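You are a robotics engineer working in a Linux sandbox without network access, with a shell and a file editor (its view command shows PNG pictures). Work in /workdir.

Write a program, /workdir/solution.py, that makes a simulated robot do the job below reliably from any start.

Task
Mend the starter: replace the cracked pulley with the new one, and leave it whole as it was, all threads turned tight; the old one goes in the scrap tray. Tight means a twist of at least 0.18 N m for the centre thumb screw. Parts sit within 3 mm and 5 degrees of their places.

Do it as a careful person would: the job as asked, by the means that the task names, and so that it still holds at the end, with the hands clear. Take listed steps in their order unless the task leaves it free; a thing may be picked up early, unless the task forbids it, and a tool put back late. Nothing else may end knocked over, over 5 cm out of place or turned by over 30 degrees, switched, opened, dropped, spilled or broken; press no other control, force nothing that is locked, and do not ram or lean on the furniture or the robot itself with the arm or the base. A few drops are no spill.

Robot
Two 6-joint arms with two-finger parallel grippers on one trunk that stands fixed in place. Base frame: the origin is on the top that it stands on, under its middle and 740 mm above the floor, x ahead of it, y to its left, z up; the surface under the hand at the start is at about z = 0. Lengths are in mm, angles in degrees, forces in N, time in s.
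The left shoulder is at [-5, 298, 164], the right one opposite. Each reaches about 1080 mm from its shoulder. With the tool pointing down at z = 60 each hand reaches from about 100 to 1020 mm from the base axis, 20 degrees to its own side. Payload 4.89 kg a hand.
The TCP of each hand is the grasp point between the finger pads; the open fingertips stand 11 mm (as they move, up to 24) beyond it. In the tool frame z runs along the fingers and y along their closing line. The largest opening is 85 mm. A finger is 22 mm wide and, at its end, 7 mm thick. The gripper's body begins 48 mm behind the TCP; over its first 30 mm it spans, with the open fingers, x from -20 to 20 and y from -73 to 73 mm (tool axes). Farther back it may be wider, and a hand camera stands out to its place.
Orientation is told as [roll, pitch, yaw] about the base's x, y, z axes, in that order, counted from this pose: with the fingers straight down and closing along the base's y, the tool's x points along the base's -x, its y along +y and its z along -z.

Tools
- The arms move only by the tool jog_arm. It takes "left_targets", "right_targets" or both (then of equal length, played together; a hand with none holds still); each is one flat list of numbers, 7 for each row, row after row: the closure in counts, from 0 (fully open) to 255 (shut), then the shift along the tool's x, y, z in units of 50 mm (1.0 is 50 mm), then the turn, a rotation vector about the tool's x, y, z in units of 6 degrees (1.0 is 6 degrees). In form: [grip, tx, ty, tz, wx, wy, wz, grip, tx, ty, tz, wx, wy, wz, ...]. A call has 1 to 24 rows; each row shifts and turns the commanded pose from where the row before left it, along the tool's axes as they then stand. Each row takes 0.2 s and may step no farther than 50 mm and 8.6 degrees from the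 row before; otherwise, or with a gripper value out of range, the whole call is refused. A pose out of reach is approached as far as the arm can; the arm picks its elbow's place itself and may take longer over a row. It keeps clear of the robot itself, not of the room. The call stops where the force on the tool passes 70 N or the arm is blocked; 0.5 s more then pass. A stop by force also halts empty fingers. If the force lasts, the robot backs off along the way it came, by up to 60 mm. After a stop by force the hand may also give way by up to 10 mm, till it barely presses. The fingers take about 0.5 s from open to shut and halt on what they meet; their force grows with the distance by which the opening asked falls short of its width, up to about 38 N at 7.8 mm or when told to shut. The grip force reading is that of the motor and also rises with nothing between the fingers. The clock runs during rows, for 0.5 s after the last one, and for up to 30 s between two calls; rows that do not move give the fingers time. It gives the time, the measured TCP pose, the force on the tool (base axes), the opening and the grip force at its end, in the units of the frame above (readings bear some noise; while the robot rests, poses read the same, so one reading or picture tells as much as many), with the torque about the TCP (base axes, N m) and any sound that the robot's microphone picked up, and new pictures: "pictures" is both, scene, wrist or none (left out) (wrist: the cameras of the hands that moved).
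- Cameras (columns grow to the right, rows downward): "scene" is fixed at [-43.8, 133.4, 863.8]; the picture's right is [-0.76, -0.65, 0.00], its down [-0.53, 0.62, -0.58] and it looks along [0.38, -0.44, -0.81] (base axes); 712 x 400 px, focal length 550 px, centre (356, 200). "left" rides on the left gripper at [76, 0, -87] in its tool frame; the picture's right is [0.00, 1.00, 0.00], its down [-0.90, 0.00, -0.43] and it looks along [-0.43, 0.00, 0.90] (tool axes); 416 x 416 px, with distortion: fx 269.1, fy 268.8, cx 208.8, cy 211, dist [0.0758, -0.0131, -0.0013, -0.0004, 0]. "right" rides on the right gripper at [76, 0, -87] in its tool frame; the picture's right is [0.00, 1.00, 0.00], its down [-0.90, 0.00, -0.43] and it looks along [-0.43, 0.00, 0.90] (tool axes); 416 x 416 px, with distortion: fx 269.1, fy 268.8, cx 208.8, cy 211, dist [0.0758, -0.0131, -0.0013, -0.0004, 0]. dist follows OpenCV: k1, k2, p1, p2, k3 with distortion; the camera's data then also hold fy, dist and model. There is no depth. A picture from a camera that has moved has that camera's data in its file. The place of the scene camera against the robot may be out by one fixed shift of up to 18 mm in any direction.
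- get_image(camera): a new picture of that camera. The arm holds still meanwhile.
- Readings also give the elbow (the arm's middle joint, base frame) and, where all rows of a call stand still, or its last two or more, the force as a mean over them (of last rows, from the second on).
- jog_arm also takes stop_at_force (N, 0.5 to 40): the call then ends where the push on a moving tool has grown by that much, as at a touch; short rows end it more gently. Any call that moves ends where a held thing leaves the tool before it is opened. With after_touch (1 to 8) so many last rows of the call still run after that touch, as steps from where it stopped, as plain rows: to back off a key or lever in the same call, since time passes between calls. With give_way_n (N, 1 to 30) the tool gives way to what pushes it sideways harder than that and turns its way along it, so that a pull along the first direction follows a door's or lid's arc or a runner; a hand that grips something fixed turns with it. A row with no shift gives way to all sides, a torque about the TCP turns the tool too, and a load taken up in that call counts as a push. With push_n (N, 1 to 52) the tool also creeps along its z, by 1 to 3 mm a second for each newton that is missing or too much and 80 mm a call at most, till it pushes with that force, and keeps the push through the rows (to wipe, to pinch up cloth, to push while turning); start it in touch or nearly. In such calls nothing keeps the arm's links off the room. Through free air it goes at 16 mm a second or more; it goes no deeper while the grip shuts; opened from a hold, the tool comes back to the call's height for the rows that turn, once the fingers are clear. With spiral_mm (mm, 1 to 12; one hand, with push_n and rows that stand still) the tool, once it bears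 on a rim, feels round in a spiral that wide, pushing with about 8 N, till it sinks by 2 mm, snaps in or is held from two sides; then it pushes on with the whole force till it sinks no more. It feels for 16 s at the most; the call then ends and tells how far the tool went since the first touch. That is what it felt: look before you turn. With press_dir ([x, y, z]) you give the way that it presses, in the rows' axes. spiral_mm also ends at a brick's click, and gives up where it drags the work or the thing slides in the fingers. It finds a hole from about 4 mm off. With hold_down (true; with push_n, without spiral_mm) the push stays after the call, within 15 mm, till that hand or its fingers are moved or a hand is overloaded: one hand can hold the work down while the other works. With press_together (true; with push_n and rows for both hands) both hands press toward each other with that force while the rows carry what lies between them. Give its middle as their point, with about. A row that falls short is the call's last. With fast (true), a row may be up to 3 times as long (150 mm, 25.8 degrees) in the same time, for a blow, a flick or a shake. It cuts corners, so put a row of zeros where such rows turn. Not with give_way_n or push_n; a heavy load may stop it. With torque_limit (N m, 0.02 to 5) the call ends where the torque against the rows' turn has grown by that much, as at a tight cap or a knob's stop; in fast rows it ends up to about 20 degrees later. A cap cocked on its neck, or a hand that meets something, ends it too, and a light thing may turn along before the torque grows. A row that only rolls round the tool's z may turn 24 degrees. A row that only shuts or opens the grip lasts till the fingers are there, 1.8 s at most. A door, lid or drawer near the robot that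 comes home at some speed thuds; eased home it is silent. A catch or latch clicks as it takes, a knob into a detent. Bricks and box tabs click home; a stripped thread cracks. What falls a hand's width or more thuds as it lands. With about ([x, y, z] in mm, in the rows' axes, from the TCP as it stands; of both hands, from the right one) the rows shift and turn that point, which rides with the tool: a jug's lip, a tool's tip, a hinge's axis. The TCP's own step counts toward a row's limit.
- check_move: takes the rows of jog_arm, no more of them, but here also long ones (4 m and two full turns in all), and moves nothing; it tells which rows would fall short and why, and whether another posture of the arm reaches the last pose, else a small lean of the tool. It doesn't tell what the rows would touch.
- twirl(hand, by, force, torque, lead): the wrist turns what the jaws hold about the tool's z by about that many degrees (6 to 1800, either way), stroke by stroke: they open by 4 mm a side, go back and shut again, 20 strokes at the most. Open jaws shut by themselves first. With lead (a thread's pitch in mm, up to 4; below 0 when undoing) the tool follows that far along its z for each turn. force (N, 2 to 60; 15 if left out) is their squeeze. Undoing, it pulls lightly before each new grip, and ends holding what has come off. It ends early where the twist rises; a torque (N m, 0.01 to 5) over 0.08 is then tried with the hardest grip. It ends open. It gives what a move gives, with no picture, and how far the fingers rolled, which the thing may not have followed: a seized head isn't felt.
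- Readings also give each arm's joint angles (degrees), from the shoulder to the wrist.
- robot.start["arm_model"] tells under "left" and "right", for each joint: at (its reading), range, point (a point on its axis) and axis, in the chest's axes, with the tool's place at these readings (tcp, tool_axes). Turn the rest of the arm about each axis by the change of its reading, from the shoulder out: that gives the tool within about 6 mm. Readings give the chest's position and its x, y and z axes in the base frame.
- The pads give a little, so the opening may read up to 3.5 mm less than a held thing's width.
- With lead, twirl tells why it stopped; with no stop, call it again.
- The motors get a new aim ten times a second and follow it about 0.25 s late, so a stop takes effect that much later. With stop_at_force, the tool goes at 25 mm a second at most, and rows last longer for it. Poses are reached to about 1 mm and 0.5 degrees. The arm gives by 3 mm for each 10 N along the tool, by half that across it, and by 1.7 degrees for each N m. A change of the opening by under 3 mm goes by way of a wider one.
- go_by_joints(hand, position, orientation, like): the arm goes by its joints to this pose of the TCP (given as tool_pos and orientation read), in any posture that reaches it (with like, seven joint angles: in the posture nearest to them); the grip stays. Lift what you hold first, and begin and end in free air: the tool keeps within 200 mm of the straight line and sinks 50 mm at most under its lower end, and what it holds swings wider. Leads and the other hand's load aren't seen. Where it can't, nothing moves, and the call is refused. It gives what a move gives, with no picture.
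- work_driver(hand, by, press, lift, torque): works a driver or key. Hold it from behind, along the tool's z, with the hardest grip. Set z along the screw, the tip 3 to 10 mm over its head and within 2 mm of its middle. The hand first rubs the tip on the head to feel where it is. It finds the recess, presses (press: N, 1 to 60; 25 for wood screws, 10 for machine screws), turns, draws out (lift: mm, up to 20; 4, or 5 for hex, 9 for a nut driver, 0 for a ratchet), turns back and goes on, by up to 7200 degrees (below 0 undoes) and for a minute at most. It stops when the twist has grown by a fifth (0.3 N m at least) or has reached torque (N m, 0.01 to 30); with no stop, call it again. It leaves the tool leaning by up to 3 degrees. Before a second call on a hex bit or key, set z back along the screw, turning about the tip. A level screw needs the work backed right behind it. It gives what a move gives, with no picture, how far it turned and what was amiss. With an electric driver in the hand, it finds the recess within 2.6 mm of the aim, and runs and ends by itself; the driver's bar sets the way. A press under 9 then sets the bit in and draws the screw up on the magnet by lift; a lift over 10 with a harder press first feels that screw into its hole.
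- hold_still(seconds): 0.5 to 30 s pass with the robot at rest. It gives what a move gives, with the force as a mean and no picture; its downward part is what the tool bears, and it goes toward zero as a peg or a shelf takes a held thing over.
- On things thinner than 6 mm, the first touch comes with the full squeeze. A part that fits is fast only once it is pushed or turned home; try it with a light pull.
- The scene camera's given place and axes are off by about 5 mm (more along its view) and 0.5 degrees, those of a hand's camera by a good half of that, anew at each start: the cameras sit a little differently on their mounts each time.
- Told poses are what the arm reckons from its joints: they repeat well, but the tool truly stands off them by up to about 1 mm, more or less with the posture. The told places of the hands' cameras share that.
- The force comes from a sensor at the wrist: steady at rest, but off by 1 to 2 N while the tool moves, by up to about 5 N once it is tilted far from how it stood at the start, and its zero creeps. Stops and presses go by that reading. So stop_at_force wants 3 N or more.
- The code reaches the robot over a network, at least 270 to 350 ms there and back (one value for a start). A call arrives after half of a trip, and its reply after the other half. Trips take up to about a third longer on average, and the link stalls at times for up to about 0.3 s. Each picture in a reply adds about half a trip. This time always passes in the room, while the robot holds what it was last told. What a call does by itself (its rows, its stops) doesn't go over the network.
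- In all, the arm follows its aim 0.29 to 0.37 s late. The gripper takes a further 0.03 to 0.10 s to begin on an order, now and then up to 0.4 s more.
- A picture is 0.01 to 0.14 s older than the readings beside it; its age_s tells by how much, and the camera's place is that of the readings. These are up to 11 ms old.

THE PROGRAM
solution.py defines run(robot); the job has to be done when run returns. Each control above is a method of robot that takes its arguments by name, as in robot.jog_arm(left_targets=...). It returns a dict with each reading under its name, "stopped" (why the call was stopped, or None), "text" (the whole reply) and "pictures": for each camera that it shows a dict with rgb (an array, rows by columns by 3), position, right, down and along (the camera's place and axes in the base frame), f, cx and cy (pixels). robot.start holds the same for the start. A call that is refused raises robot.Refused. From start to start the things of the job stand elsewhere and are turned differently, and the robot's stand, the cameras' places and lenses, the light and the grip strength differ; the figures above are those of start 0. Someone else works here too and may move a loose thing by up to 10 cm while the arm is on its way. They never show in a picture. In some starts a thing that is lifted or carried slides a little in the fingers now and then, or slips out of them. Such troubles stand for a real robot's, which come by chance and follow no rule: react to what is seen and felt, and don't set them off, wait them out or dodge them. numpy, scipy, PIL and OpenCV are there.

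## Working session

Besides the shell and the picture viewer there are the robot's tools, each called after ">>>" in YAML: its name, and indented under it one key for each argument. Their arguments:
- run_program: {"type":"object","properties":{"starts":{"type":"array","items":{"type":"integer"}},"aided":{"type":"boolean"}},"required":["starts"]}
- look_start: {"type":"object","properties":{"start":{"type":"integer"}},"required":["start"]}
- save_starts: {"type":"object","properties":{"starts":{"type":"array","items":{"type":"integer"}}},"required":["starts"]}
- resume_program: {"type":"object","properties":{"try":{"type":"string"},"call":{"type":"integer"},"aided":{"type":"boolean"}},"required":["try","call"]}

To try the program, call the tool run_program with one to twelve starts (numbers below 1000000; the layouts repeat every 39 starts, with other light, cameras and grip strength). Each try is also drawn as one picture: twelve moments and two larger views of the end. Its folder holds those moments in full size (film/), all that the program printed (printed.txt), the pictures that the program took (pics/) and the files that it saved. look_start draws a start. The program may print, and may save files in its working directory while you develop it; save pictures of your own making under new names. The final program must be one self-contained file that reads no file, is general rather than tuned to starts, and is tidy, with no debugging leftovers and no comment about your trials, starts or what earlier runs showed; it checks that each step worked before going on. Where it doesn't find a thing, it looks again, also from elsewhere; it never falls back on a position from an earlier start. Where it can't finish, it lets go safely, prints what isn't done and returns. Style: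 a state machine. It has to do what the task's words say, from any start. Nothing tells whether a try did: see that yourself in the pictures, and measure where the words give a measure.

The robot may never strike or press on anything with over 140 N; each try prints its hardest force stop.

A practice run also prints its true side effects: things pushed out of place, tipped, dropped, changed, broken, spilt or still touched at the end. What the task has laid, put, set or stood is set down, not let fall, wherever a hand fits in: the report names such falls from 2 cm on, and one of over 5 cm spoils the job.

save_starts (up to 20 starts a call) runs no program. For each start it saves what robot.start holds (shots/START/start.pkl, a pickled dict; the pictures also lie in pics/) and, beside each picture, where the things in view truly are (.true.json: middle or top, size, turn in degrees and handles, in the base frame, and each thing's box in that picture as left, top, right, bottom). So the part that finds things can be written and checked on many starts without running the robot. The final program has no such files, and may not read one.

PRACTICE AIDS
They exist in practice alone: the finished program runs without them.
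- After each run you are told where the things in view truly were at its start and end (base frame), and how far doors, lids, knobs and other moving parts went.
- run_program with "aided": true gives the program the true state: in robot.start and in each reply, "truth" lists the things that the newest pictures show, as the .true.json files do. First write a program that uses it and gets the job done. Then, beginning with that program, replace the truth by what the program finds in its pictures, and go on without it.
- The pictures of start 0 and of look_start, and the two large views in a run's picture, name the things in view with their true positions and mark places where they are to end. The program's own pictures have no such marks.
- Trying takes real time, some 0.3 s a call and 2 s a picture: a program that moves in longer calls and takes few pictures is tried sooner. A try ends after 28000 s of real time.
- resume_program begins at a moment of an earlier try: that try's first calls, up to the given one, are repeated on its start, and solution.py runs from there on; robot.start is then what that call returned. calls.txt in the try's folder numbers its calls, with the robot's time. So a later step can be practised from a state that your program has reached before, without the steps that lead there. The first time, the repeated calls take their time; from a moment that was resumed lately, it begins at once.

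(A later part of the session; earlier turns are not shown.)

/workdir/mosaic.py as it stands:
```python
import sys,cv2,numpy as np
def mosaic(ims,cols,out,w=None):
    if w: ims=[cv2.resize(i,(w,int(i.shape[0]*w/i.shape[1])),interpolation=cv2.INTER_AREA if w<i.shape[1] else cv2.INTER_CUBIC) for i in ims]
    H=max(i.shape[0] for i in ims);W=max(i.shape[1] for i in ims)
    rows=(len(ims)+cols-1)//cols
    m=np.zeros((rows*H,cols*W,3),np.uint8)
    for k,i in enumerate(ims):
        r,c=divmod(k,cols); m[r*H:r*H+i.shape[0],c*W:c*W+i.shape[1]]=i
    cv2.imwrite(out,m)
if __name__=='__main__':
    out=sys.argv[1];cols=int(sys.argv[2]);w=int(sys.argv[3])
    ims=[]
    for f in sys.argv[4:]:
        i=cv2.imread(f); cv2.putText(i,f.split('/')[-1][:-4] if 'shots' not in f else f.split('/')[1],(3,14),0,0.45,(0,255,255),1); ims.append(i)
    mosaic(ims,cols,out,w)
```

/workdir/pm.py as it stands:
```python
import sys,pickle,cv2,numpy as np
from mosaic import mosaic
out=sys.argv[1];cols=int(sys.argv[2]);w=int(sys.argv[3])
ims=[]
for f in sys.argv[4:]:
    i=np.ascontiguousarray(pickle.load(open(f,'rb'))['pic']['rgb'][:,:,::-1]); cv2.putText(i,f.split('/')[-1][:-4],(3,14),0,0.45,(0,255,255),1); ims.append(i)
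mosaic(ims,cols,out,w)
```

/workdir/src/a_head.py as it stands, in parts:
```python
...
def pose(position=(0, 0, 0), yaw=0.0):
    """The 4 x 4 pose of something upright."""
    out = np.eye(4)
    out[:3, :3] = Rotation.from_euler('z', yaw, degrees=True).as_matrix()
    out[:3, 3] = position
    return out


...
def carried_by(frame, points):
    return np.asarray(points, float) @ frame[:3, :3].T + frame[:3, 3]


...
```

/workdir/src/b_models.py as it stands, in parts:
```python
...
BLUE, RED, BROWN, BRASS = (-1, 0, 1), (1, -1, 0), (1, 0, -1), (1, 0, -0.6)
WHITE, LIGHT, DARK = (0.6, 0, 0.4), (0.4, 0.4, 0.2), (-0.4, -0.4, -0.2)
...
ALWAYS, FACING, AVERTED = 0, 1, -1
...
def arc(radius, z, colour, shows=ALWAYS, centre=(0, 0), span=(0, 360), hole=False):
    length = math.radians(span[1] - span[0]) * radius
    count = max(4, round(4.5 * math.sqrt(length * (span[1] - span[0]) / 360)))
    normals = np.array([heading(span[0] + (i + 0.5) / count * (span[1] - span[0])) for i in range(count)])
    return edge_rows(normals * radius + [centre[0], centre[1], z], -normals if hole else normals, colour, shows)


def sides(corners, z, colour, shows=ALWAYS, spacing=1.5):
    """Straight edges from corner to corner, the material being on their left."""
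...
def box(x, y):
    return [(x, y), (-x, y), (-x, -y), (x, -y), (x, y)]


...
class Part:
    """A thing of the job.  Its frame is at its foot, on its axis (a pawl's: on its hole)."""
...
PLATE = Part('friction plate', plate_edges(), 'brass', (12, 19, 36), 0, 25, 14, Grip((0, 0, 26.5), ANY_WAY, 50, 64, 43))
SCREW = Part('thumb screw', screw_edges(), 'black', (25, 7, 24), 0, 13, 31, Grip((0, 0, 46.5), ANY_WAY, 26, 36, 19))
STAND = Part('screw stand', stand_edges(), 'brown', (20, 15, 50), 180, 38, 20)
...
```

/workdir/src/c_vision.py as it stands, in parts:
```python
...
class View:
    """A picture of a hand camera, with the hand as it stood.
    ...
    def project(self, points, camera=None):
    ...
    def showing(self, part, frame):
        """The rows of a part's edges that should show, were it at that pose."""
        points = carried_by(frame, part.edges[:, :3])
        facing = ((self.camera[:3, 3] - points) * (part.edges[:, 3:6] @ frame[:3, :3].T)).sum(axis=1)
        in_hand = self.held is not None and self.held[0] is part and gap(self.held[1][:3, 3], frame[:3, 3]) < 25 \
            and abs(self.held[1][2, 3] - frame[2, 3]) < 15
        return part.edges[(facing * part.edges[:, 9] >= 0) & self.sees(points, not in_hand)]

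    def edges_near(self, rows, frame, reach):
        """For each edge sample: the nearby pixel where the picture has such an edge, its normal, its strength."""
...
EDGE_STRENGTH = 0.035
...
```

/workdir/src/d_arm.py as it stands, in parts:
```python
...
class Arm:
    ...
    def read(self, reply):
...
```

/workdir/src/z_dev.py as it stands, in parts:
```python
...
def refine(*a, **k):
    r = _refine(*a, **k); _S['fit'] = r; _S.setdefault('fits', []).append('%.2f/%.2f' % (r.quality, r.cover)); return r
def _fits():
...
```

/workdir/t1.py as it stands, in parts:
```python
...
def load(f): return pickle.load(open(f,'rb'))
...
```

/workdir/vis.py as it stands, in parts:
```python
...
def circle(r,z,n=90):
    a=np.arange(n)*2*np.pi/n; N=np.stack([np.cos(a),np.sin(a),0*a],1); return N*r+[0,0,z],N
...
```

```bash
cd /workdir && awk '$1>=17 && $1<=60' runs/018_start3/log.txt | cut -c1-260 | head -60;  awk '$1>=222 && $1<=232' runs/018_start3/log.txt | cut -c1-260; tail -8 runs/018_start3/log.txt | cut -c1-400
```

```text
  17.6     jog l 7  [470.0, -259.7, 330.3] [-0.1, -0.1, -90.0] F [-0.8, 0.4, -0.2] Mz 0.0 w 85.1 0.1 
  17.6   look 4 left [ 470.5 -259.8  330.1   -0.     0.   -90. ]
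  17.6   end survey cpu 3.9
  17.6 STATE calibrate_left
  17.6       chk left hand would fall short: row 16, 17, 18 (row 16: joint 3 at its end (1 is at the shoulder); short by 20.0 mm and 0.0 degrees; a
  17.6       chk left hand would fall short: row 7, 8, 9, 10, 11, 12, 13, 14, 15, 16, 17, 18 (row 7: joint 3 at its end (1 is at the shoulder); sho
  17.6       chk left hand would fall short: row 8, 9, 10 (row 8: joint 3 at its end (1 is at the shoulder); short by 26.0 mm and 9.0 degrees; anot
  17.6       chk left hand would fall short: row 15, 16, 17, 18 (row 15: joint 3 at its end (1 is at the shoulder); short by 20.0 mm and 0.0 degree
  17.6       chk left hand would fall short: row 7, 8, 9, 10 (row 7: joint 3 at its end (1 is at the shoulder); short by 34.0 mm and 12.0 degrees; 
  17.6       chk left hand would fall short: row 15, 16, 17, 18 (row 15: joint 3 at its end (1 is at the shoulder); short by 29.0 mm and 0.0 degree
  17.6       chk left hand would fall short: row 6, 7, 8, 9, 10, 11, 12, 13, 14, 15, 16, 17, 18 (row 6: joint 3 at its end (1 is at the shoulder); 
  17.6       chk left hand would fall short: row 13, 14, 15, 16, 17, 18 (row 13: joint 3 at its end (1 is at the shoulder); short by 40.0 mm and 0.
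  17.6       chk left hand would fall short: row 21, 22, 23 (row 21: the arm would meet the other arm; short by 31.0 mm and 0.0 degrees; no clear p
  17.6       chk left hand would fall short: row 17 (row 17: joint 3 at its end (1 is at the shoulder); short by 20.0 mm and 0.0 degrees; another p
  17.6       chk left hand would fall short: row 8, 9, 10, 11, 12, 13, 14, 15, 16, 17 (row 8: joint 3 at its end (1 is at the shoulder); short by 3
  17.6       chk left hand would fall short: row 9 (row 9: joint 3 at its end (1 is at the shoulder); short by 18.0 mm and 6.0 degrees; another pos
  17.6       chk left hand would fall short: row 18 (row 18: joint 3 at its end (1 is at the shoulder); short by 24.0 mm and 0.0 degrees; another p
  17.6       chk left hand would fall short: row 8, 9, 10 (row 8: joint 3 at its end (1 is at the shoulder); short by 27.0 mm and 9.0 degrees; anot
  17.6       chk left hand would fall short: row 16, 17 (row 16: joint 3 at its end (1 is at the shoulder); short by 20.0 mm and 0.0 degrees; anoth
  17.6       chk left hand would fall short: row 7, 8, 9, 10, 11, 12, 13, 14, 15, 16, 17 (row 7: joint 3 at its end (1 is at the shoulder); short b
  17.6       chk left hand would fall short: row 16, 17, 18 (row 16: joint 3 at its end (1 is at the shoulder); short by 12.0 mm and 0.0 degrees; a
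  17.6       chk left hand would fall short: row 10, 11, 12, 13, 14, 15, 16, 17, 18 (row 10: joint 3 at its end (1 is at the shoulder); short by 30
  17.6       chk left hand would fall short: row 6, 7, 8, 9, 10, 11, 12, 13, 14, 15, 16, 17, 18 (row 6: joint 3 at its end (1 is at the shoulder); 
  17.6       chk left hand would fall short: row 6, 7, 8, 9 (row 6: joint 3 at its end (1 is at the shoulder); short by 30.0 mm and 4.0 degrees; no
  17.6       chk left hand would fall short: row 3, 4, 5, 6, 7, 8, 9, 10, 11, 12, 13, 14, 15, 16, 17, 18, 19 (row 3: joint 3 at its end (1 is at th
  17.6       chk left hand would fall short: row 5, 6, 7, 8, 9 (row 5: joint 3 at its end (1 is at the shoulder); short by 20.0 mm and 3.0 degrees;
  17.6       chk left hand would fall short: row 9, 10, 11, 12, 13, 14, 15, 16, 17, 18 (row 9: joint 3 at its end (1 is at the shoulder); short by 
  17.6       chk left hand would fall short: row 5, 6, 7, 8, 9, 10, 11, 12, 13, 14, 15, 16, 17, 18 (row 5: joint 3 at its end (1 is at the shoulder
  17.6       chk left hand would fall short: row 3, 4, 5, 6, 7, 8, 9, 10, 11, 12, 13, 14, 15, 16, 17, 18, 19 (row 3: joint 3 at its end (1 is at th
  17.6       chk left hand would fall short: row 11, 12, 13, 14 (row 11: joint 3 at its end (1 is at the shoulder); short by 37.0 mm and 0.0 degree
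  17.6       chk left hand would fall short: row 7, 8, 9, 10, 11, 12, 13, 14 (row 7: joint 3 at its end (1 is at the shoulder); short by 37.0 mm an
  17.6       chk left hand would fall short: row 7, 8, 9 (row 7: joint 3 at its end (1 is at the shoulder); short by 37.0 mm and 5.0 degrees; anoth
  17.6       chk left hand would fall short: row 3, 4, 5, 6, 7, 8, 9, 10, 11, 12, 13, 14, 15 (row 3: joint 3 at its end (1 is at the shoulder); sho
  17.6       chk left hand would fall short: row 6, 7, 8, 9 (row 6: joint 3 at its end (1 is at the shoulder); short by 25.0 mm and 3.0 degrees; an
  17.6       chk left hand would fall short: row 10, 11, 12, 13, 14, 15 (row 10: joint 3 at its end (1 is at the shoulder); short by 33.0 mm and 0.
  17.6       chk left hand would fall short: row 6, 7, 8, 9, 10, 11, 12, 13, 14, 15 (row 6: joint 3 at its end (1 is at the shoulder); short by 25.
  17.6       chk left hand would fall short: row 3, 4, 5, 6, 7, 8, 9, 10, 11, 12, 13, 14, 15, 16 (row 3: joint 3 at its end (1 is at the shoulder);
  17.6       chk left hand would fall short: row 11, 12, 13 (row 11: joint 3 at its end (1 is at the shoulder); short by 29.0 mm and 0.0 degrees; a
  17.6       chk left hand would fall short: row 7, 8, 9, 10, 11, 12, 13 (row 7: joint 3 at its end (1 is at the shoulder); short by 29.0 mm and 0.
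  17.6       chk left hand would fall short: row 7, 8 (row 7: joint 3 at its end (1 is at the shoulder); short by 29.0 mm and 4.0 degrees; another 
  17.6       chk left hand would fall short: row 10, 11, 12, 13 (row 10: joint 3 at its end (1 is at the shoulder); short by 20.0 mm and 0.0 degree
  17.6       chk left hand would fall short: row 6, 7, 8 (row 6: joint 3 at its end (1 is at the shoulder); short by 29.0 mm and 4.0 degrees; anoth
  17.6       chk left hand would fall short: row 10, 11, 12, 13 (row 10: joint 3 at its end (1 is at the shoulder); short by 29.0 mm and 0.0 degree
  17.6       chk left hand would fall short: row 6, 7, 8, 9, 10, 11, 12, 13 (row 6: joint 3 at its end (1 is at the shoulder); short by 28.0 mm and
  17.6       chk left hand would fall short: row 8, 9, 10, 11, 12, 13 (row 8: joint 3 at its end (1 is at the shoulder); short by 40.0 mm and 0.0 d
  17.6       chk left hand would fall short: row 9, 10, 11, 14, 15, 16 (row 9: joint 3 at its end (1 is at the shoulder); short by 29.0 mm and 0.0 
  17.6       chk left hand would fall short: row 7, 8, 9, 10, 11, 15, 16 (row 7: joint 3 at its end (1 is at the shoulder); short by 29.0 mm and 0.
  17.6       chk left hand would fall short: row 7, 8 (row 7: joint 3 at its end (1 is at the shoulder); short by 29.0 mm and 2.0 degrees; no clear
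  17.6       chk left hand would fall short: row 8, 9, 10, 11, 15, 16 (row 8: joint 3 at its end (1 is at the shoulder); short by 30.0 mm and 0.0 d
  17.6       chk left hand would fall short: row 6, 7, 8 (row 6: joint 3 at its end (1 is at the shoulder); short by 28.0 mm and 2.0 degrees; no cl
  17.6       chk left hand would fall short: row 8, 9, 10, 11, 15, 16 (row 8: joint 3 at its end (1 is at the shoulder); short by 29.0 mm and 0.0 d
  17.6       chk left hand would fall short: row 6, 7, 8, 9, 10, 11, 15, 16 (row 6: joint 3 at its end (1 is at the shoulder); short by 28.0 mm and
  17.6       chk left hand would fall short: row 6, 7, 8, 9, 10, 11, 15, 16 (row 6: joint 3 at its end (1 is at the shoulder); short by 40.0 mm and
  17.6       chk left hand would fall short: row 6, 7, 8, 9, 10, 11, 12, 13, 14, 15 (row 6: joint 3 at its end (1 is at the shoulder); short by 30.
  17.6       chk left hand would fall short: row 4, 5, 6, 7, 8, 9, 10, 11, 12, 13, 14, 15 (row 4: joint 3 at its end (1 is at the shoulder); short 
  17.6       chk left hand would fall short: row 4, 5, 6, 7, 8 (row 4: joint 3 at its end (1 is at the shoulder); short by 30.0 mm and 2.0 degrees;
  17.6       chk left hand would fall short: row 2, 3, 4, 5, 6, 7, 8, 9, 10, 11, 12, 13, 14, 15, 16, 17 (row 2: joint 3 at its end (1 is at the sho
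  17.6       chk left hand would fall short: row 3, 4, 5, 6, 7, 8 (row 3: joint 3 at its end (1 is at the shoulder); short by 10.0 mm and 1.0 degre
  17.6       chk left hand would fall short: row 5, 6, 7, 8, 9, 10, 11, 12, 13, 14, 15 (row 5: joint 3 at its end (1 is at the shoulder); short by 
  17.6       chk left hand would fall short: row 3, 4, 5, 6, 7, 8, 9, 10, 11, 12, 13, 14, 15 (row 3: joint 3 at its end (1 is at the shoulder); sho
 223.2     jog l 4  [295.8, -230.4, 77.5] [-0.2, 0.0, -146.2] F [-0.3, -0.2, 0.6] Mz -0.01 w 25.5 23.6 
 223.2   look 20 left [ 296.1 -230.3   77.3   -0.2    0.2 -146.1]
 223.2   load thumb screw 0.47/0.38 [  0.    0.  -45.1] yaw 176.3 tilt 0.3 ERR [ 1.1 -0.1] z0.2 yaw 0.0 tilt 0
 223.2   rec screw stand False 0.80/0.07 [ 295.  -230.3    0. ] -89.9 ERR [-0.  -0.3] z0.0 yaw 0.1 tilt 0
 225.9     jog l 5  [244.6, -263.7, 150.1] [0.0, 0.0, -146.2] F [-0.2, -0.1, -0.6] Mz -0.02 w 25.5 24.1 
 225.9   look 21 left [ 245.2 -263.9  149.9   -0.1    0.1 -146.1]
 225.9   rec screw stand True 1.00/1.00 [ 295.  -230.3    0. ] -89.9 ERR [ 0.  -0.3] z0.0 yaw 0.1 tilt 0
 228.7     jog l 4  [295.4, -230.7, 77.3] [0.0, 0.0, -146.2] F [-1.0, -0.5, 0.4] Mz 0.01 w 25.5 24.4 
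 228.7   look 22 left [ 295.7 -230.5   77.1   -0.1    0.1 -146.1]
 228.7   load thumb screw 0.55/0.36 [ -2.4  -0.2 -45.3] yaw 176.3 tilt 0.3 ERR [2.7 1.1] z2.8 yaw 0.0 tilt 1
 228.7   rec screw stand False 0.75/0.05 [ 295.  -230.3    0. ] -89.9 ERR [ 0.  -0.3] z0.0 yaw 0.1 tilt 0
 231.4     jog l 5  [244.8, -264.1, 150.1] [0.0, 0.0, -146.2] F [-0.3, -0.2, 0.1] Mz -0.02 w 25.5 24.6 
 231.4   look 23 left [ 245.5 -264.3  150.    -0.     0.1 -146.1]
 231.4   rec screw stand True 1.00/1.00 [ 294.9 -230.5    0. ] -89.9 ERR [-0.1 -0.5] z0.0 yaw 0.1 tilt 0
 231.4 TROUBLE stow_screw the thumb screw does not go into its place
 231.4   end stow_screw cpu 1.0
 231.4 STATE stow_screw
 302.5   rec screw stand True 1.00/1.00 [ 295.  -230.1    0. ] -89.9 ERR [-0.  -0.1] z0.0 yaw 0.1 tilt 0
 305.2     jog l 4  [292.5, -232.6, 77.2] [-0.2, 0.0, -146.1] F [-0.4, -1.0, 0.5] Mz -0.01 w 25.5 23.9 
 305.2   look 50 left [ 292.9 -232.6   76.9   -0.2    0.1 -146.1]
 305.2   load thumb screw 0.48/0.39 [ -3.9  -0.2 -45.1] yaw 176.3 tilt 0.3 ERR [4.  1.9] z4.8 yaw 0.0 tilt 1
 305.2   rec screw stand False 0.86/0.10 [ 295.  -230.1    0. ] -89.9 ERR [-0.  -0.1] z0.0 yaw 0.1 tilt 0
 307.9     jog l 5  [245.1, -263.7, 150.4] [-0.1, 0.2, -146.1] F [-0.3, -1.1, 0.6] Mz -0.04 w 18.5 0.0 heard: thud | stopped in row 5 (left hand): the held thing left the tool; the commanded pose is now the measured one
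 307.9 TROUBLE stow_screw the thumb screw slipped out of the fingers
 307.9   end stow_screw cpu 0.2
```

```bash
cd /workdir && python3 pm.py v/a.png 3 416 runs/018_start3/v020.pkl runs/018_start3/v022.pkl runs/018_start3/v050.pkl runs/018_start3/v021.pkl runs/018_start3/v023.pkl runs/018_start3/v049.pkl; cat runs/018_start3/printed.txt | tail -30 | cut -c1-600; sed -n 1,60p t1.py
```

```text
calibrate_left: the pictures of the housing do not agree
stow_screw: the thumb screw does not go into its place
stow_screw: the thumb screw does not go into its place
stow_screw: the thumb screw does not go into its place
stow_screw: the thumb screw slipped out of the fingers
not done
import pickle,time,sys
for f in ('a_head','b_models','c_vision'): exec(open(f'/workdir/src/{f}.py').read())
np.set_printoptions(suppress=True,linewidth=200,precision=2)
def load(f): return pickle.load(open(f,'rb'))
def mkview(f,bench=None,mount=np.zeros(6),width=85,held=None):
    d=load(f); h=np.eye(4); h[:3,:3]=d['pose'][1]@np.diag([-1.,1,-1]); h[:3,3]=d['pose'][0]
    v=View(d['pic'],bench_colour(d['pic']['rgb']) if bench is None else bench,mount,h,width,held); v.rgb=d['pic']['rgb']; v.truth={t['name']:t for t in d['truth'] or []}; return v
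def draw(v,items,k=2):
    im=cv2.resize(v.rgb[:,:,::-1],None,fx=k,fy=k,interpolation=cv2.INTER_CUBIC)
    for part,fr in items:
        rows=v.showing(part,fr)
        if not len(rows): continue
        px,ac,st=v.edges_near(rows,fr,2); uv=v.project(carried_by(fr,rows[:,:3])); ok=(st>EDGE_STRENGTH)&(np.linalg.norm(px-uv,axis=1)<0.9)
        for p,o in zip(uv,ok): cv2.circle(im,tuple(np.round(((p+.5)*k-.5)*16).astype(int)),14,(0,255,0) if o else (255,0,255),-1,cv2.LINE_AA,4)
    return im
S=[0,1,3,4,5,6,7,8,10,13,14,15]
if __name__=='__main__':
  for s in S:
    V=[mkview(f'runs/017_start{s}/sv{k}.pkl') for k in range(3)]; T={}
    for v in V: T.update(v.truth)
    for part,nm,z in ((HOUSING,'centre thumb screw',3),(NEW_PULLEY,'new pulley',0),(STAND,'screw stand',0),(TRAY,'scrap tray',0)):
        o=f'{s} {part.name[:8]:8s}'; t0=time.time()
        c=T.get(nm,{'centre':[210,-640]})['centre']
        for v in V:
            F=discover(v,part,(250,-250),450,z)
            o+=' | '+' '.join(f'({gap(f.frame[:3,3],c):.0f} q{f.quality:.2f} c{f.cover:.2f})' for f in F[:2])
        print(o,f'{time.time()-t0:.1f}s')
```

View /workdir/v/a.png

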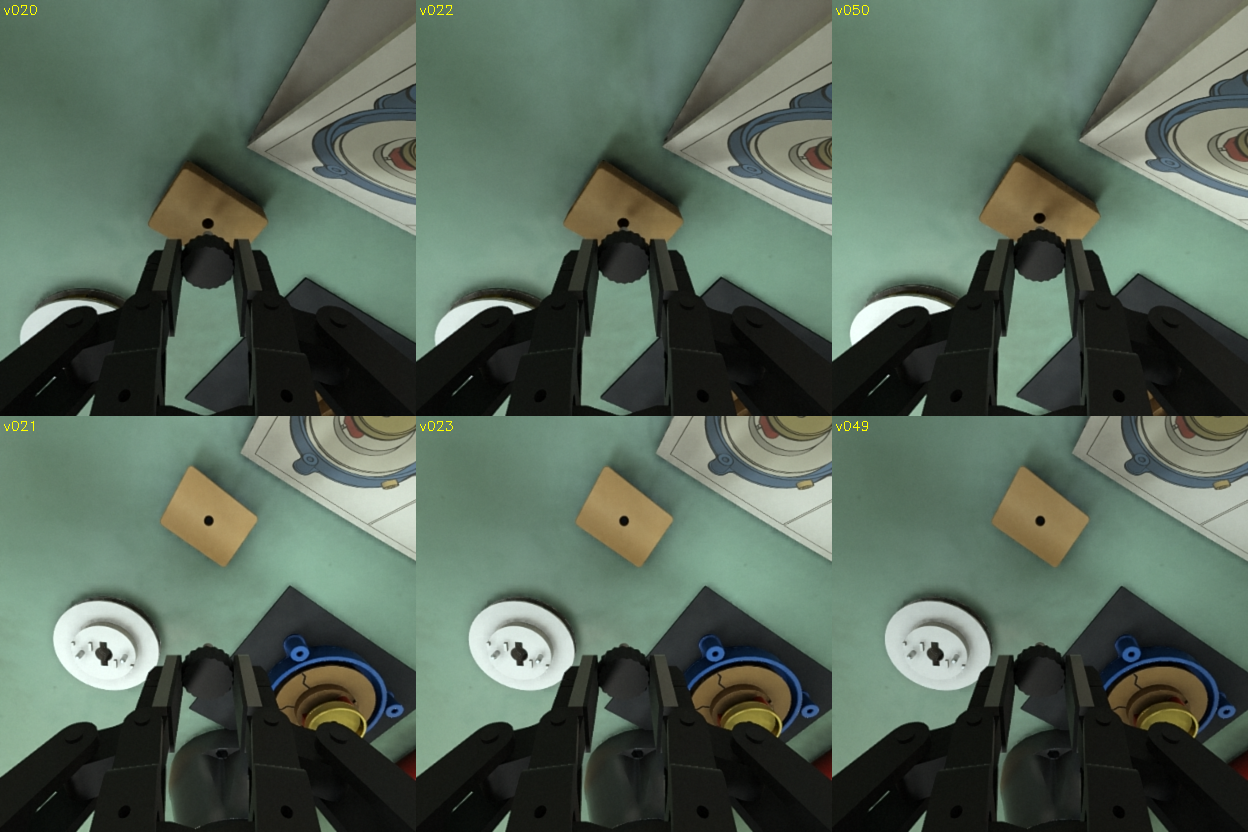

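View /workdir/runs/018_start3/film.png

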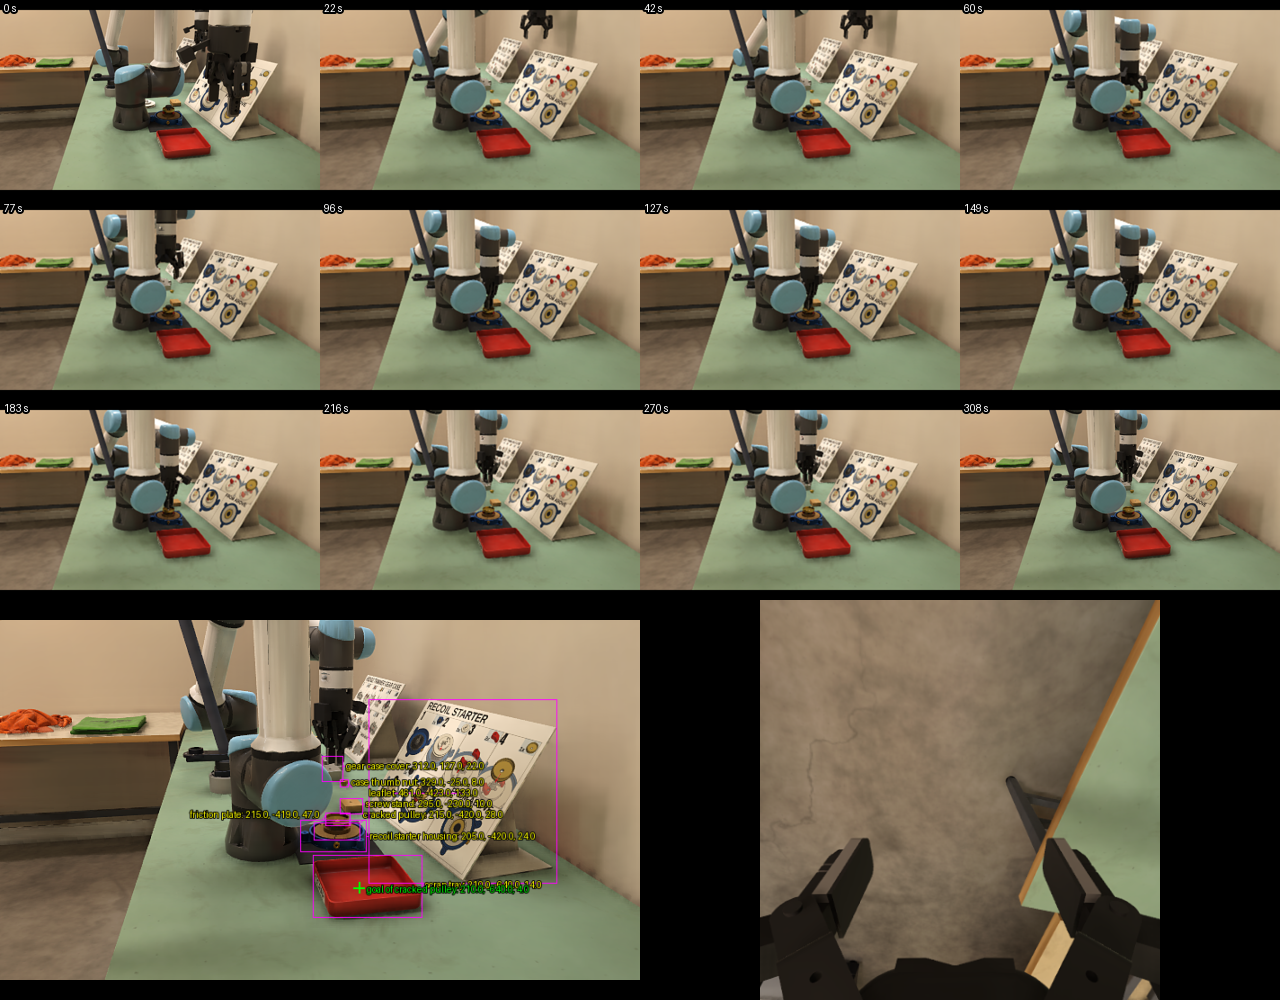

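```bash
cd /workdir && cat > u.py <<'EOF'
"""offline helpers for vNNN.pkl"""
import pickle,time,sys,glob
for f in ('a_head','b_models','c_vision'): exec(open(f'/workdir/src/{f}.py').read())
np.set_printoptions(suppress=True,linewidth=200,precision=2)
PARTS={p.name:p for p in list(globals().values()) if isinstance(p,Part)}
def V(run,n):
    d=pickle.load(open(f'/workdir/runs/{run}/v{n:03d}.pkl','rb'))
    held=None if d['held'] is None else (PARTS[d['held'][0]],d['held'][1])
    v=View(d['pic'],d['bench'],d['mount'],d['hand'],d['width'],held); v.rgb=d['pic']['rgb']; v.truth=d['truth'] or []; v.things=[(PARTS[a],b) for a,b in d['things']]; v.tag=f'{run} {n}'
    return v
def draw(v,items,k=3,crop=None,gamma=1.0):
    rgb=(255*(v.rgb/255.)**gamma).astype(np.uint8)
    im=cv2.resize(rgb[:,:,::-1],None,fx=k,fy=k,interpolation=cv2.INTER_CUBIC)
    for part,fr in items:
        rows=v.showing(part,fr)
        if not len(rows): continue
        px,ac,st=v.edges_near(rows,fr,2); uv=v.project(carried_by(fr,rows[:,:3])); ok=(st>EDGE_STRENGTH)&(np.linalg.norm(px-uv,axis=1)<0.9)
        for p,o in zip(uv,ok): cv2.circle(im,tuple(np.round(((p+.5)*k-.5)*16).astype(int)),18,(0,255,0) if o else (255,0,255),-1,cv2.LINE_AA,4)
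    if crop is not None:
        c,h=crop
        if len(c)==3: c=v.project(np.array(c,float))
        im=cv2.copyMakeBorder(im,600,600,600,600,cv2.BORDER_CONSTANT); x,y=int(np.clip(c[0],0,416)*k)+600,int(np.clip(c[1],0,416)*k)+600; h=int(h*k); im=im[y-h:y+h,x-h:x+h].copy()
    cv2.putText(im,v.tag,(3,12),0,0.4,(0,255,255),1)
    return im
def sheet(ims,cols,out='/workdir/v/a.png'):
    h=max(i.shape[0] for i in ims); w=max(i.shape[1] for i in ims)
    ims=[cv2.copyMakeBorder(i,0,h-i.shape[0],0,w-i.shape[1],cv2.BORDER_CONSTANT) for i in ims]
    while len(ims)%cols: ims.append(ims[0]*0)
    cv2.imwrite(out,np.vstack([np.hstack(ims[i:i+cols]) for i in range(0,len(ims),cols)]))
EOF
cat > x1.py <<'EOF'
from u import *
ims=[]
for run,n in (('018_start11',11),('018_start11',34),('018_start3',20),('018_start11',15),('018_start11',32),('018_start11',25)):
    v=V(run,n); ims.append(draw(v,[v.held],k=4 if v.held[0] is not PLATE else 3,crop=(v.held[1][:3,3]+[0,0,12],52 if v.held[0] is not PLATE else 69),gamma=0.6))
for run,n in (('018_start11',13),('018_start11',33),('018_start11',35)):
    v=V(run,n); it=[t for t in v.things if t[0] is SCREW]; ims.append(draw(v,it,k=4,crop=(it[0][1][:3,3]+[0,0,20],52),gamma=0.6))
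sheet(ims,3)
EOF
python3 x1.py
```

```text
(no output)
```

View /workdir/v/a.png

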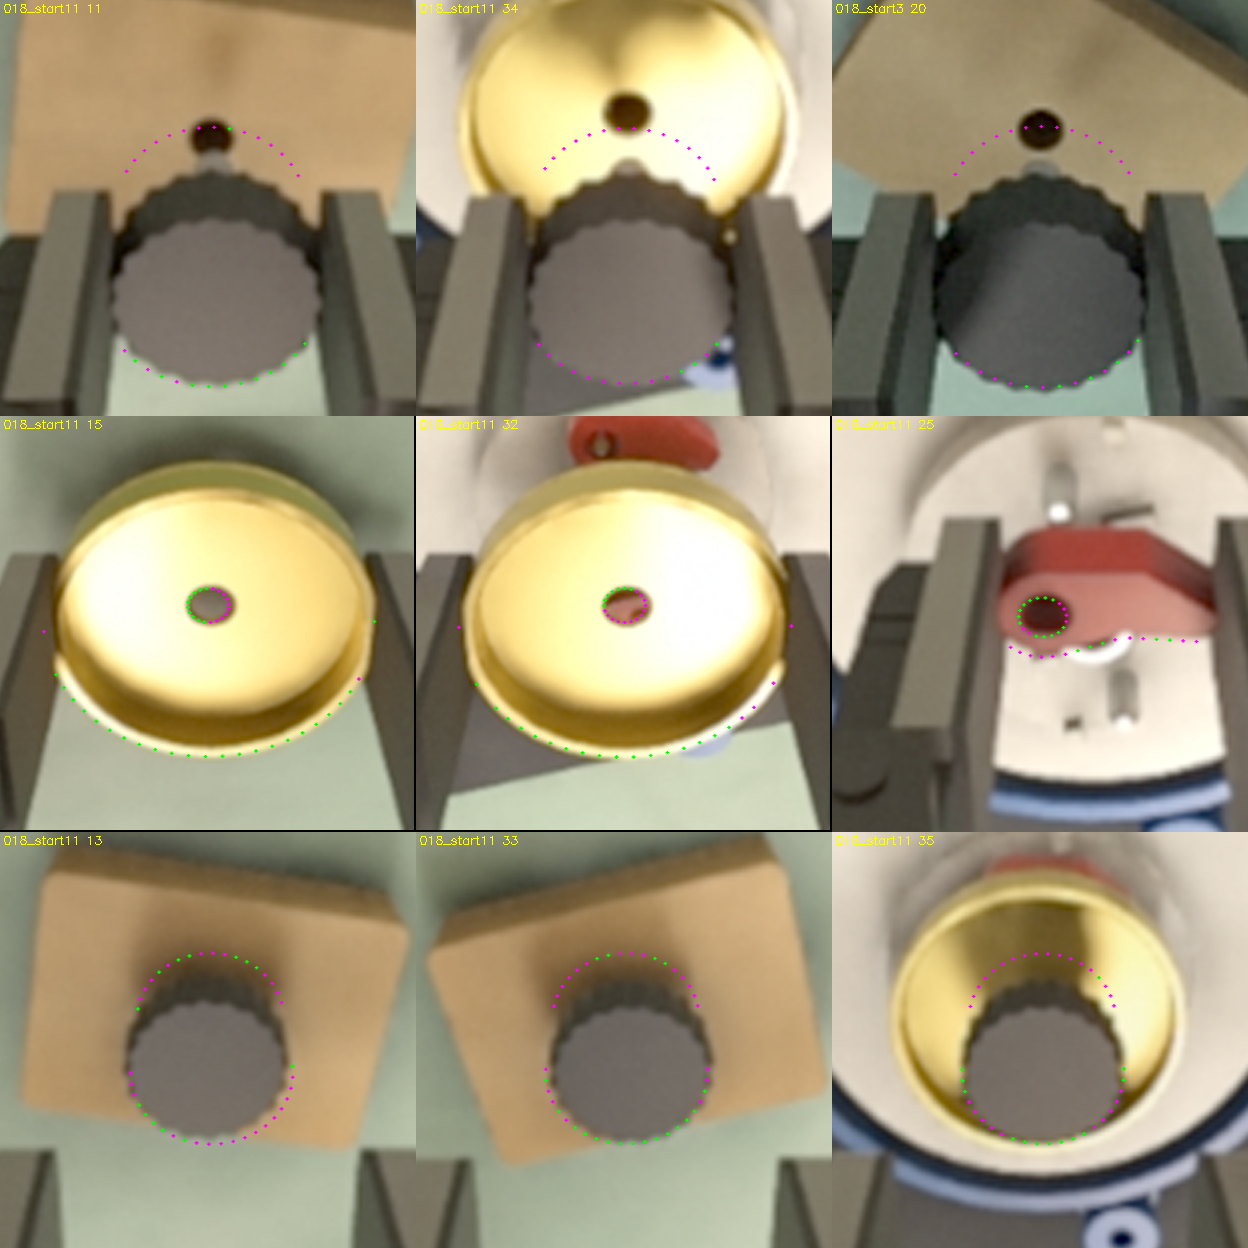

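```bash
cd /workdir && cat > x2.py <<'EOF'
from u import *
def resid(v,rows,fr,reach=3):
    part=Part('x',rows,'',(),0,1,1); r=v.showing(part,fr)
    if v.held is not None and not len(r): 
        h=v.held; v.held=None; r=v.showing(part,fr); v.held=h
    px,ac,st=v.edges_near(r,fr,reach); uv=v.project(carried_by(fr,r[:,:3])); d=((px-uv)*ac).sum(1)
    return np.median(d), np.median(st), len(r)
print('plate')
for run,n in (('018_start11',15),('018_start11',32),('018_start11',16),('018_start11',31),('018_start11',14),('018_start11',34),('018_start11',35)):
    v=V(run,n); fr=[f for p,f in v.things if p is PLATE][0]
    if v.held is not None and v.held[0] is PLATE: v.held=None
    print(n,'top',['%.2f'%resid(v,arc(r,14,BRASS,AVERTED),fr)[0] for r in (24.7,25,25.3)],'hole',['%.2f'%resid(v,arc(r,7,LIGHT,hole=True),fr)[0] for r in (3.3,3.5,3.7,3.9)],
     'wall',['%.2f/%.2f'%resid(v,arc(25,z,BRASS,FACING),fr)[:2] for z in (3,4,5,6,7)])
print('screw')
for run,n in (('018_start11',11),('018_start11',34),('018_start3',20),('018_start11',13),('018_start11',33),('018_start11',35),('018_start11',10),('018_start3',11)):
    v=V(run,n); fr=[f for p,f in v.things if p is SCREW][0]; v.held=None
    print(n,'top',['%.2f'%resid(v,arc(r,31,DARK,AVERTED),fr)[0] for r in (12.2,12.5,12.8)],'wall',['%.2f/%.2f'%resid(v,arc(12.5,z,DARK,FACING),fr)[:2] for z in (19,20,21,22,23)])
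print('stand')
for run,n in (('018_start11',12),('018_start3',20),('018_start11',13),('018_start11',33),('018_start3',21)):
    v=V(run,n); fr=[f for p,f in v.things if p is STAND][0]; 
    print(n,'foot',['%.2f/%.2f/%d'%resid(v,sides(box(30,22),z,BROWN,FACING,4),fr) for z in (-1,0,1,2)],'hole',['%.2f/%.2f/%d'%resid(v,arc(r,20,LIGHT,hole=True),fr) for r in (3.4,3.7,4)] if n in(12,20,21) else '')
EOF
python3 x2.py; python3 - <<'EOF'
import pickle
d=pickle.load(open('/workdir/runs/018_start11/v013.pkl','rb'))
for t in d['truth']: print(t)
EOF
```

```text
plate
15 top ['0.52', '0.05', '-0.25'] hole ['-0.93', '-0.61', '-0.22', '0.13'] wall ['-1.94/0.12', '-1.25/0.12', '-0.38/0.12', '0.56/0.12', '1.59/0.12']
32 top ['1.07', '0.59', '0.10'] hole ['-1.11', '-0.81', '-0.39', '-0.01'] wall ['-2.46/0.07', '-1.48/0.07', '-0.56/0.08', '0.32/0.08', '1.00/0.09']
16 top ['0.39', '0.01', '-0.49'] hole ['-0.46', '-0.08', '0.13', '0.42'] wall ['-1.09/0.09', '-0.59/0.09', '-0.17/0.09', '-0.80/0.12', '-1.02/0.14']
31 top ['0.50', '0.07', '-0.35'] hole ['-0.70', '-0.36', '-0.05', '0.26'] wall ['-1.01/0.08', '-0.61/0.08', '-0.14/0.08', '-0.11/0.09', '-0.43/0.11']
14 top ['-0.39', '-0.61', '-0.85'] hole ['-0.31', '0.01', '0.26', '0.54'] wall ['-0.44/0.08', '-0.11/0.08', '0.17/0.08', '-0.32/0.08', '-0.48/0.09']
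34 top ['1.00', '0.58', '0.06'] hole ['-0.51', '-0.24', '0.07', '0.37'] wall ['0.13/0.11', '0.41/0.11', '0.85/0.11', '1.05/0.11', '1.11/0.11']
35 top ['1.35', '0.91', '0.53'] hole ['-1.55', '-2.46', '-2.13', '-1.83'] wall ['-1.10/0.07', '-0.90/0.07', '-0.65/0.08', '-0.37/0.08', '-1.04/0.11']
screw
11 top ['-0.13', '-0.37', '-0.91'] wall ['-2.83/0.01', '-2.55/0.21', '-1.74/0.21', '-0.78/0.21', '0.42/0.21']
34 top ['-3.25', '-3.25', '-0.43'] wall ['-1.69/0.00', '-2.59/0.36', '-2.15/0.47', '-1.39/0.46', '-0.37/0.45']
20 top ['1.09', '0.82', '0.26'] wall ['-2.62/0.01', '-1.77/0.01', '-2.55/0.23', '-1.90/0.24', '-0.86/0.23']
13 top ['-1.12', '-1.37', '-1.82'] wall ['0.02/0.04', '-0.53/0.04', '0.10/0.04', '0.54/0.04', '1.08/0.04']
33 top ['0.02', '-0.28', '-0.70'] wall ['0.32/0.04', '-0.15/0.04', '-0.71/0.04', '-0.33/0.03', '0.24/0.04']
35 top ['0.65', '0.21', '-0.13'] wall ['-2.14/0.16', '-1.73/0.19', '-1.21/0.22', '-0.79/0.25', '-0.35/0.27']
10 top ['-0.55', '-0.80', '-1.29'] wall ['-1.36/0.09', '-0.88/0.09', '-0.57/0.09', '-0.15/0.09', '0.15/0.09']
11 top ['-1.75', '-1.89', '-0.91'] wall ['0.09/0.04', '-0.20/0.03', '-0.16/0.04', '-0.15/0.05', '0.07/0.05']
stand
12 foot ['1.63/0.05/15', '2.16/0.05/15', '2.54/0.05/15', '-2.75/0.01/15'] hole ['-1.73/0.00/21', '-1.44/0.00/22', '-1.24/0.00/23']
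20 foot ['-1.71/0.06/26', '-1.41/0.06/26', '-1.00/0.06/26', '-0.59/0.06/26'] hole ['-0.19/0.30/21', '0.27/0.29/22', '0.73/0.29/23']
13 foot ['-1.99/0.06/15', '-1.62/0.06/15', '-1.19/0.06/15', '-0.78/0.06/15'] hole 
33 foot ['-2.13/0.06/15', '-1.78/0.06/15', '-1.40/0.06/15', '-1.07/0.06/15'] hole 
{'name': 'recoil starter housing', 'centre': [305.0, -319.0, 24.0], 'size': [137.0, 136.0, 42.0], 'yaw': -90.0, 'tilt': 0, 'foot_top_z': [3.0, 45.0]}
{'name': 'new pulley', 'centre': [267.0, -160.0, 16.0], 'size': [96.0, 96.0, 32.0], 'yaw': 95.0, 'tilt': 0, 'foot_top_z': [0.0, 32.0]}
{'name': 'starter pawl', 'centre': [332.0, -326.0, 39.0], 'size': [26.0, 15.0, 10.0], 'yaw': -90.0, 'tilt': 0, 'foot_top_z': [34.0, 44.0]}
{'name': 'starter pawl', 'centre': [297.0, -312.0, 39.0], 'size': [26.0, 15.0, 10.0], 'yaw': 90.0, 'tilt': 0, 'foot_top_z': [34.0, 44.0]}
{'name': 'friction plate', 'centre': [315.0, -319.0, 47.0], 'size': [50.0, 50.0, 14.0], 'yaw': -90.0, 'tilt': 0, 'foot_top_z': [40.0, 54.0]}
{'name': 'centre thumb screw', 'centre': [395.0, -130.0, 24.0], 'size': [26.0, 26.0, 31.0], 'yaw': -141.0, 'tilt': 0, 'foot_top_z': [8.0, 39.0]}
{'name': 'cracked pulley', 'centre': [315.0, -319.0, 28.0], 'size': [96.0, 96.0, 32.0], 'yaw': -90.0, 'tilt': 0, 'foot_top_z': [12.0, 44.0]}
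{'name': 'scrap', 'top': [310.0, -540.0, 4.0], 'size': [144.0, 144.0], 'yaw': -90.0}
{'name': 'screw stand', 'centre': [395.0, -130.0, 10.0], 'size': [60.0, 44.0, 20.0], 'yaw': -90.0, 'tilt': 0, 'foot_top_z': [0.0, 20.0]}
{'name': 'case thumb nut', 'centre': [429.0, 75.0, 8.0], 'size': [22.0, 22.0, 16.0], 'yaw': -90.0, 'tilt': 0, 'foot_top_z': [0.0, 16.0]}
{'name': 'leaflet', 'centre': [590.0, -343.0, 133.0], 'size': [420.0, 193.0, 265.0], 'yaw': -95.0, 'tilt': 0, 'foot_top_z': [0.0, 265.0]}
{'name': 'scrap tray', 'centre': [310.0, -540.0, 14.0], 'size': [150.0, 150.0, 28.0], 'yaw': -90.0, 'tilt': 0, 'foot_top_z': [0.0, 28.0]}Traceback (most recent call last):
  File "/workdir/x2.py", line 21, in <module>
    print(n,'foot',['%.2f/%.2f/%d'%resid(v,sides(box(30,22),z,BROWN,FACING,4),fr) for z in (-1,0,1,2)],'hole',['%.2f/%.2f/%d'%resid(v,arc(r,20,LIGHT,hole=True),fr) for r in (3.4,3.7,4)] if n in(12,20,21) else '')
                                   ~~~~~^^^^^^^^^^^^^^^^^^^^^^^^^^^^^^^^^^^^^^^^^
  File "/workdir/x2.py", line 6, in resid
    px,ac,st=v.edges_near(r,fr,reach); uv=v.project(carried_by(fr,r[:,:3])); d=((px-uv)*ac).sum(1)
             ~~~~~~~~~~~~^^^^^^^^^^^^
  File "<string>", line 114, in edges_near
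  File "<string>", line 51, in sample
cv2.error: OpenCV(4.12.0) /io/opencv/modules/imgproc/src/imgwarp.cpp:1703: error: (-215:Assertion failed) !_map1.empty() in function 'remap'
```

```bash
cd /workdir && cat > x1.py <<'EOF'
from u import *
ims=[]
ST=Part('x',np.vstack([sides(box(30,22),20,BROWN,ALWAYS,4),sides(box(30,22),0,BROWN,FACING,4),arc(3.5,20,LIGHT,hole=True)]),'',(),180,38,20)
for run,n in (('018_start11',12),('018_start3',20),('018_start11',13),('018_start11',33),('018_start3',21),('018_start3',22)):
    v=V(run,n); fr=[f for p,f in v.things if p is STAND][0]
    if n==12: fr=pose((395.2,-129.9,0),-90)
    ims.append(draw(v,[(ST,fr)],k=3,crop=(fr[:3,3]+[0,0,20],69),gamma=0.8))
sheet(ims,3)
EOF
python3 x1.py
```

```text
(no output)
```

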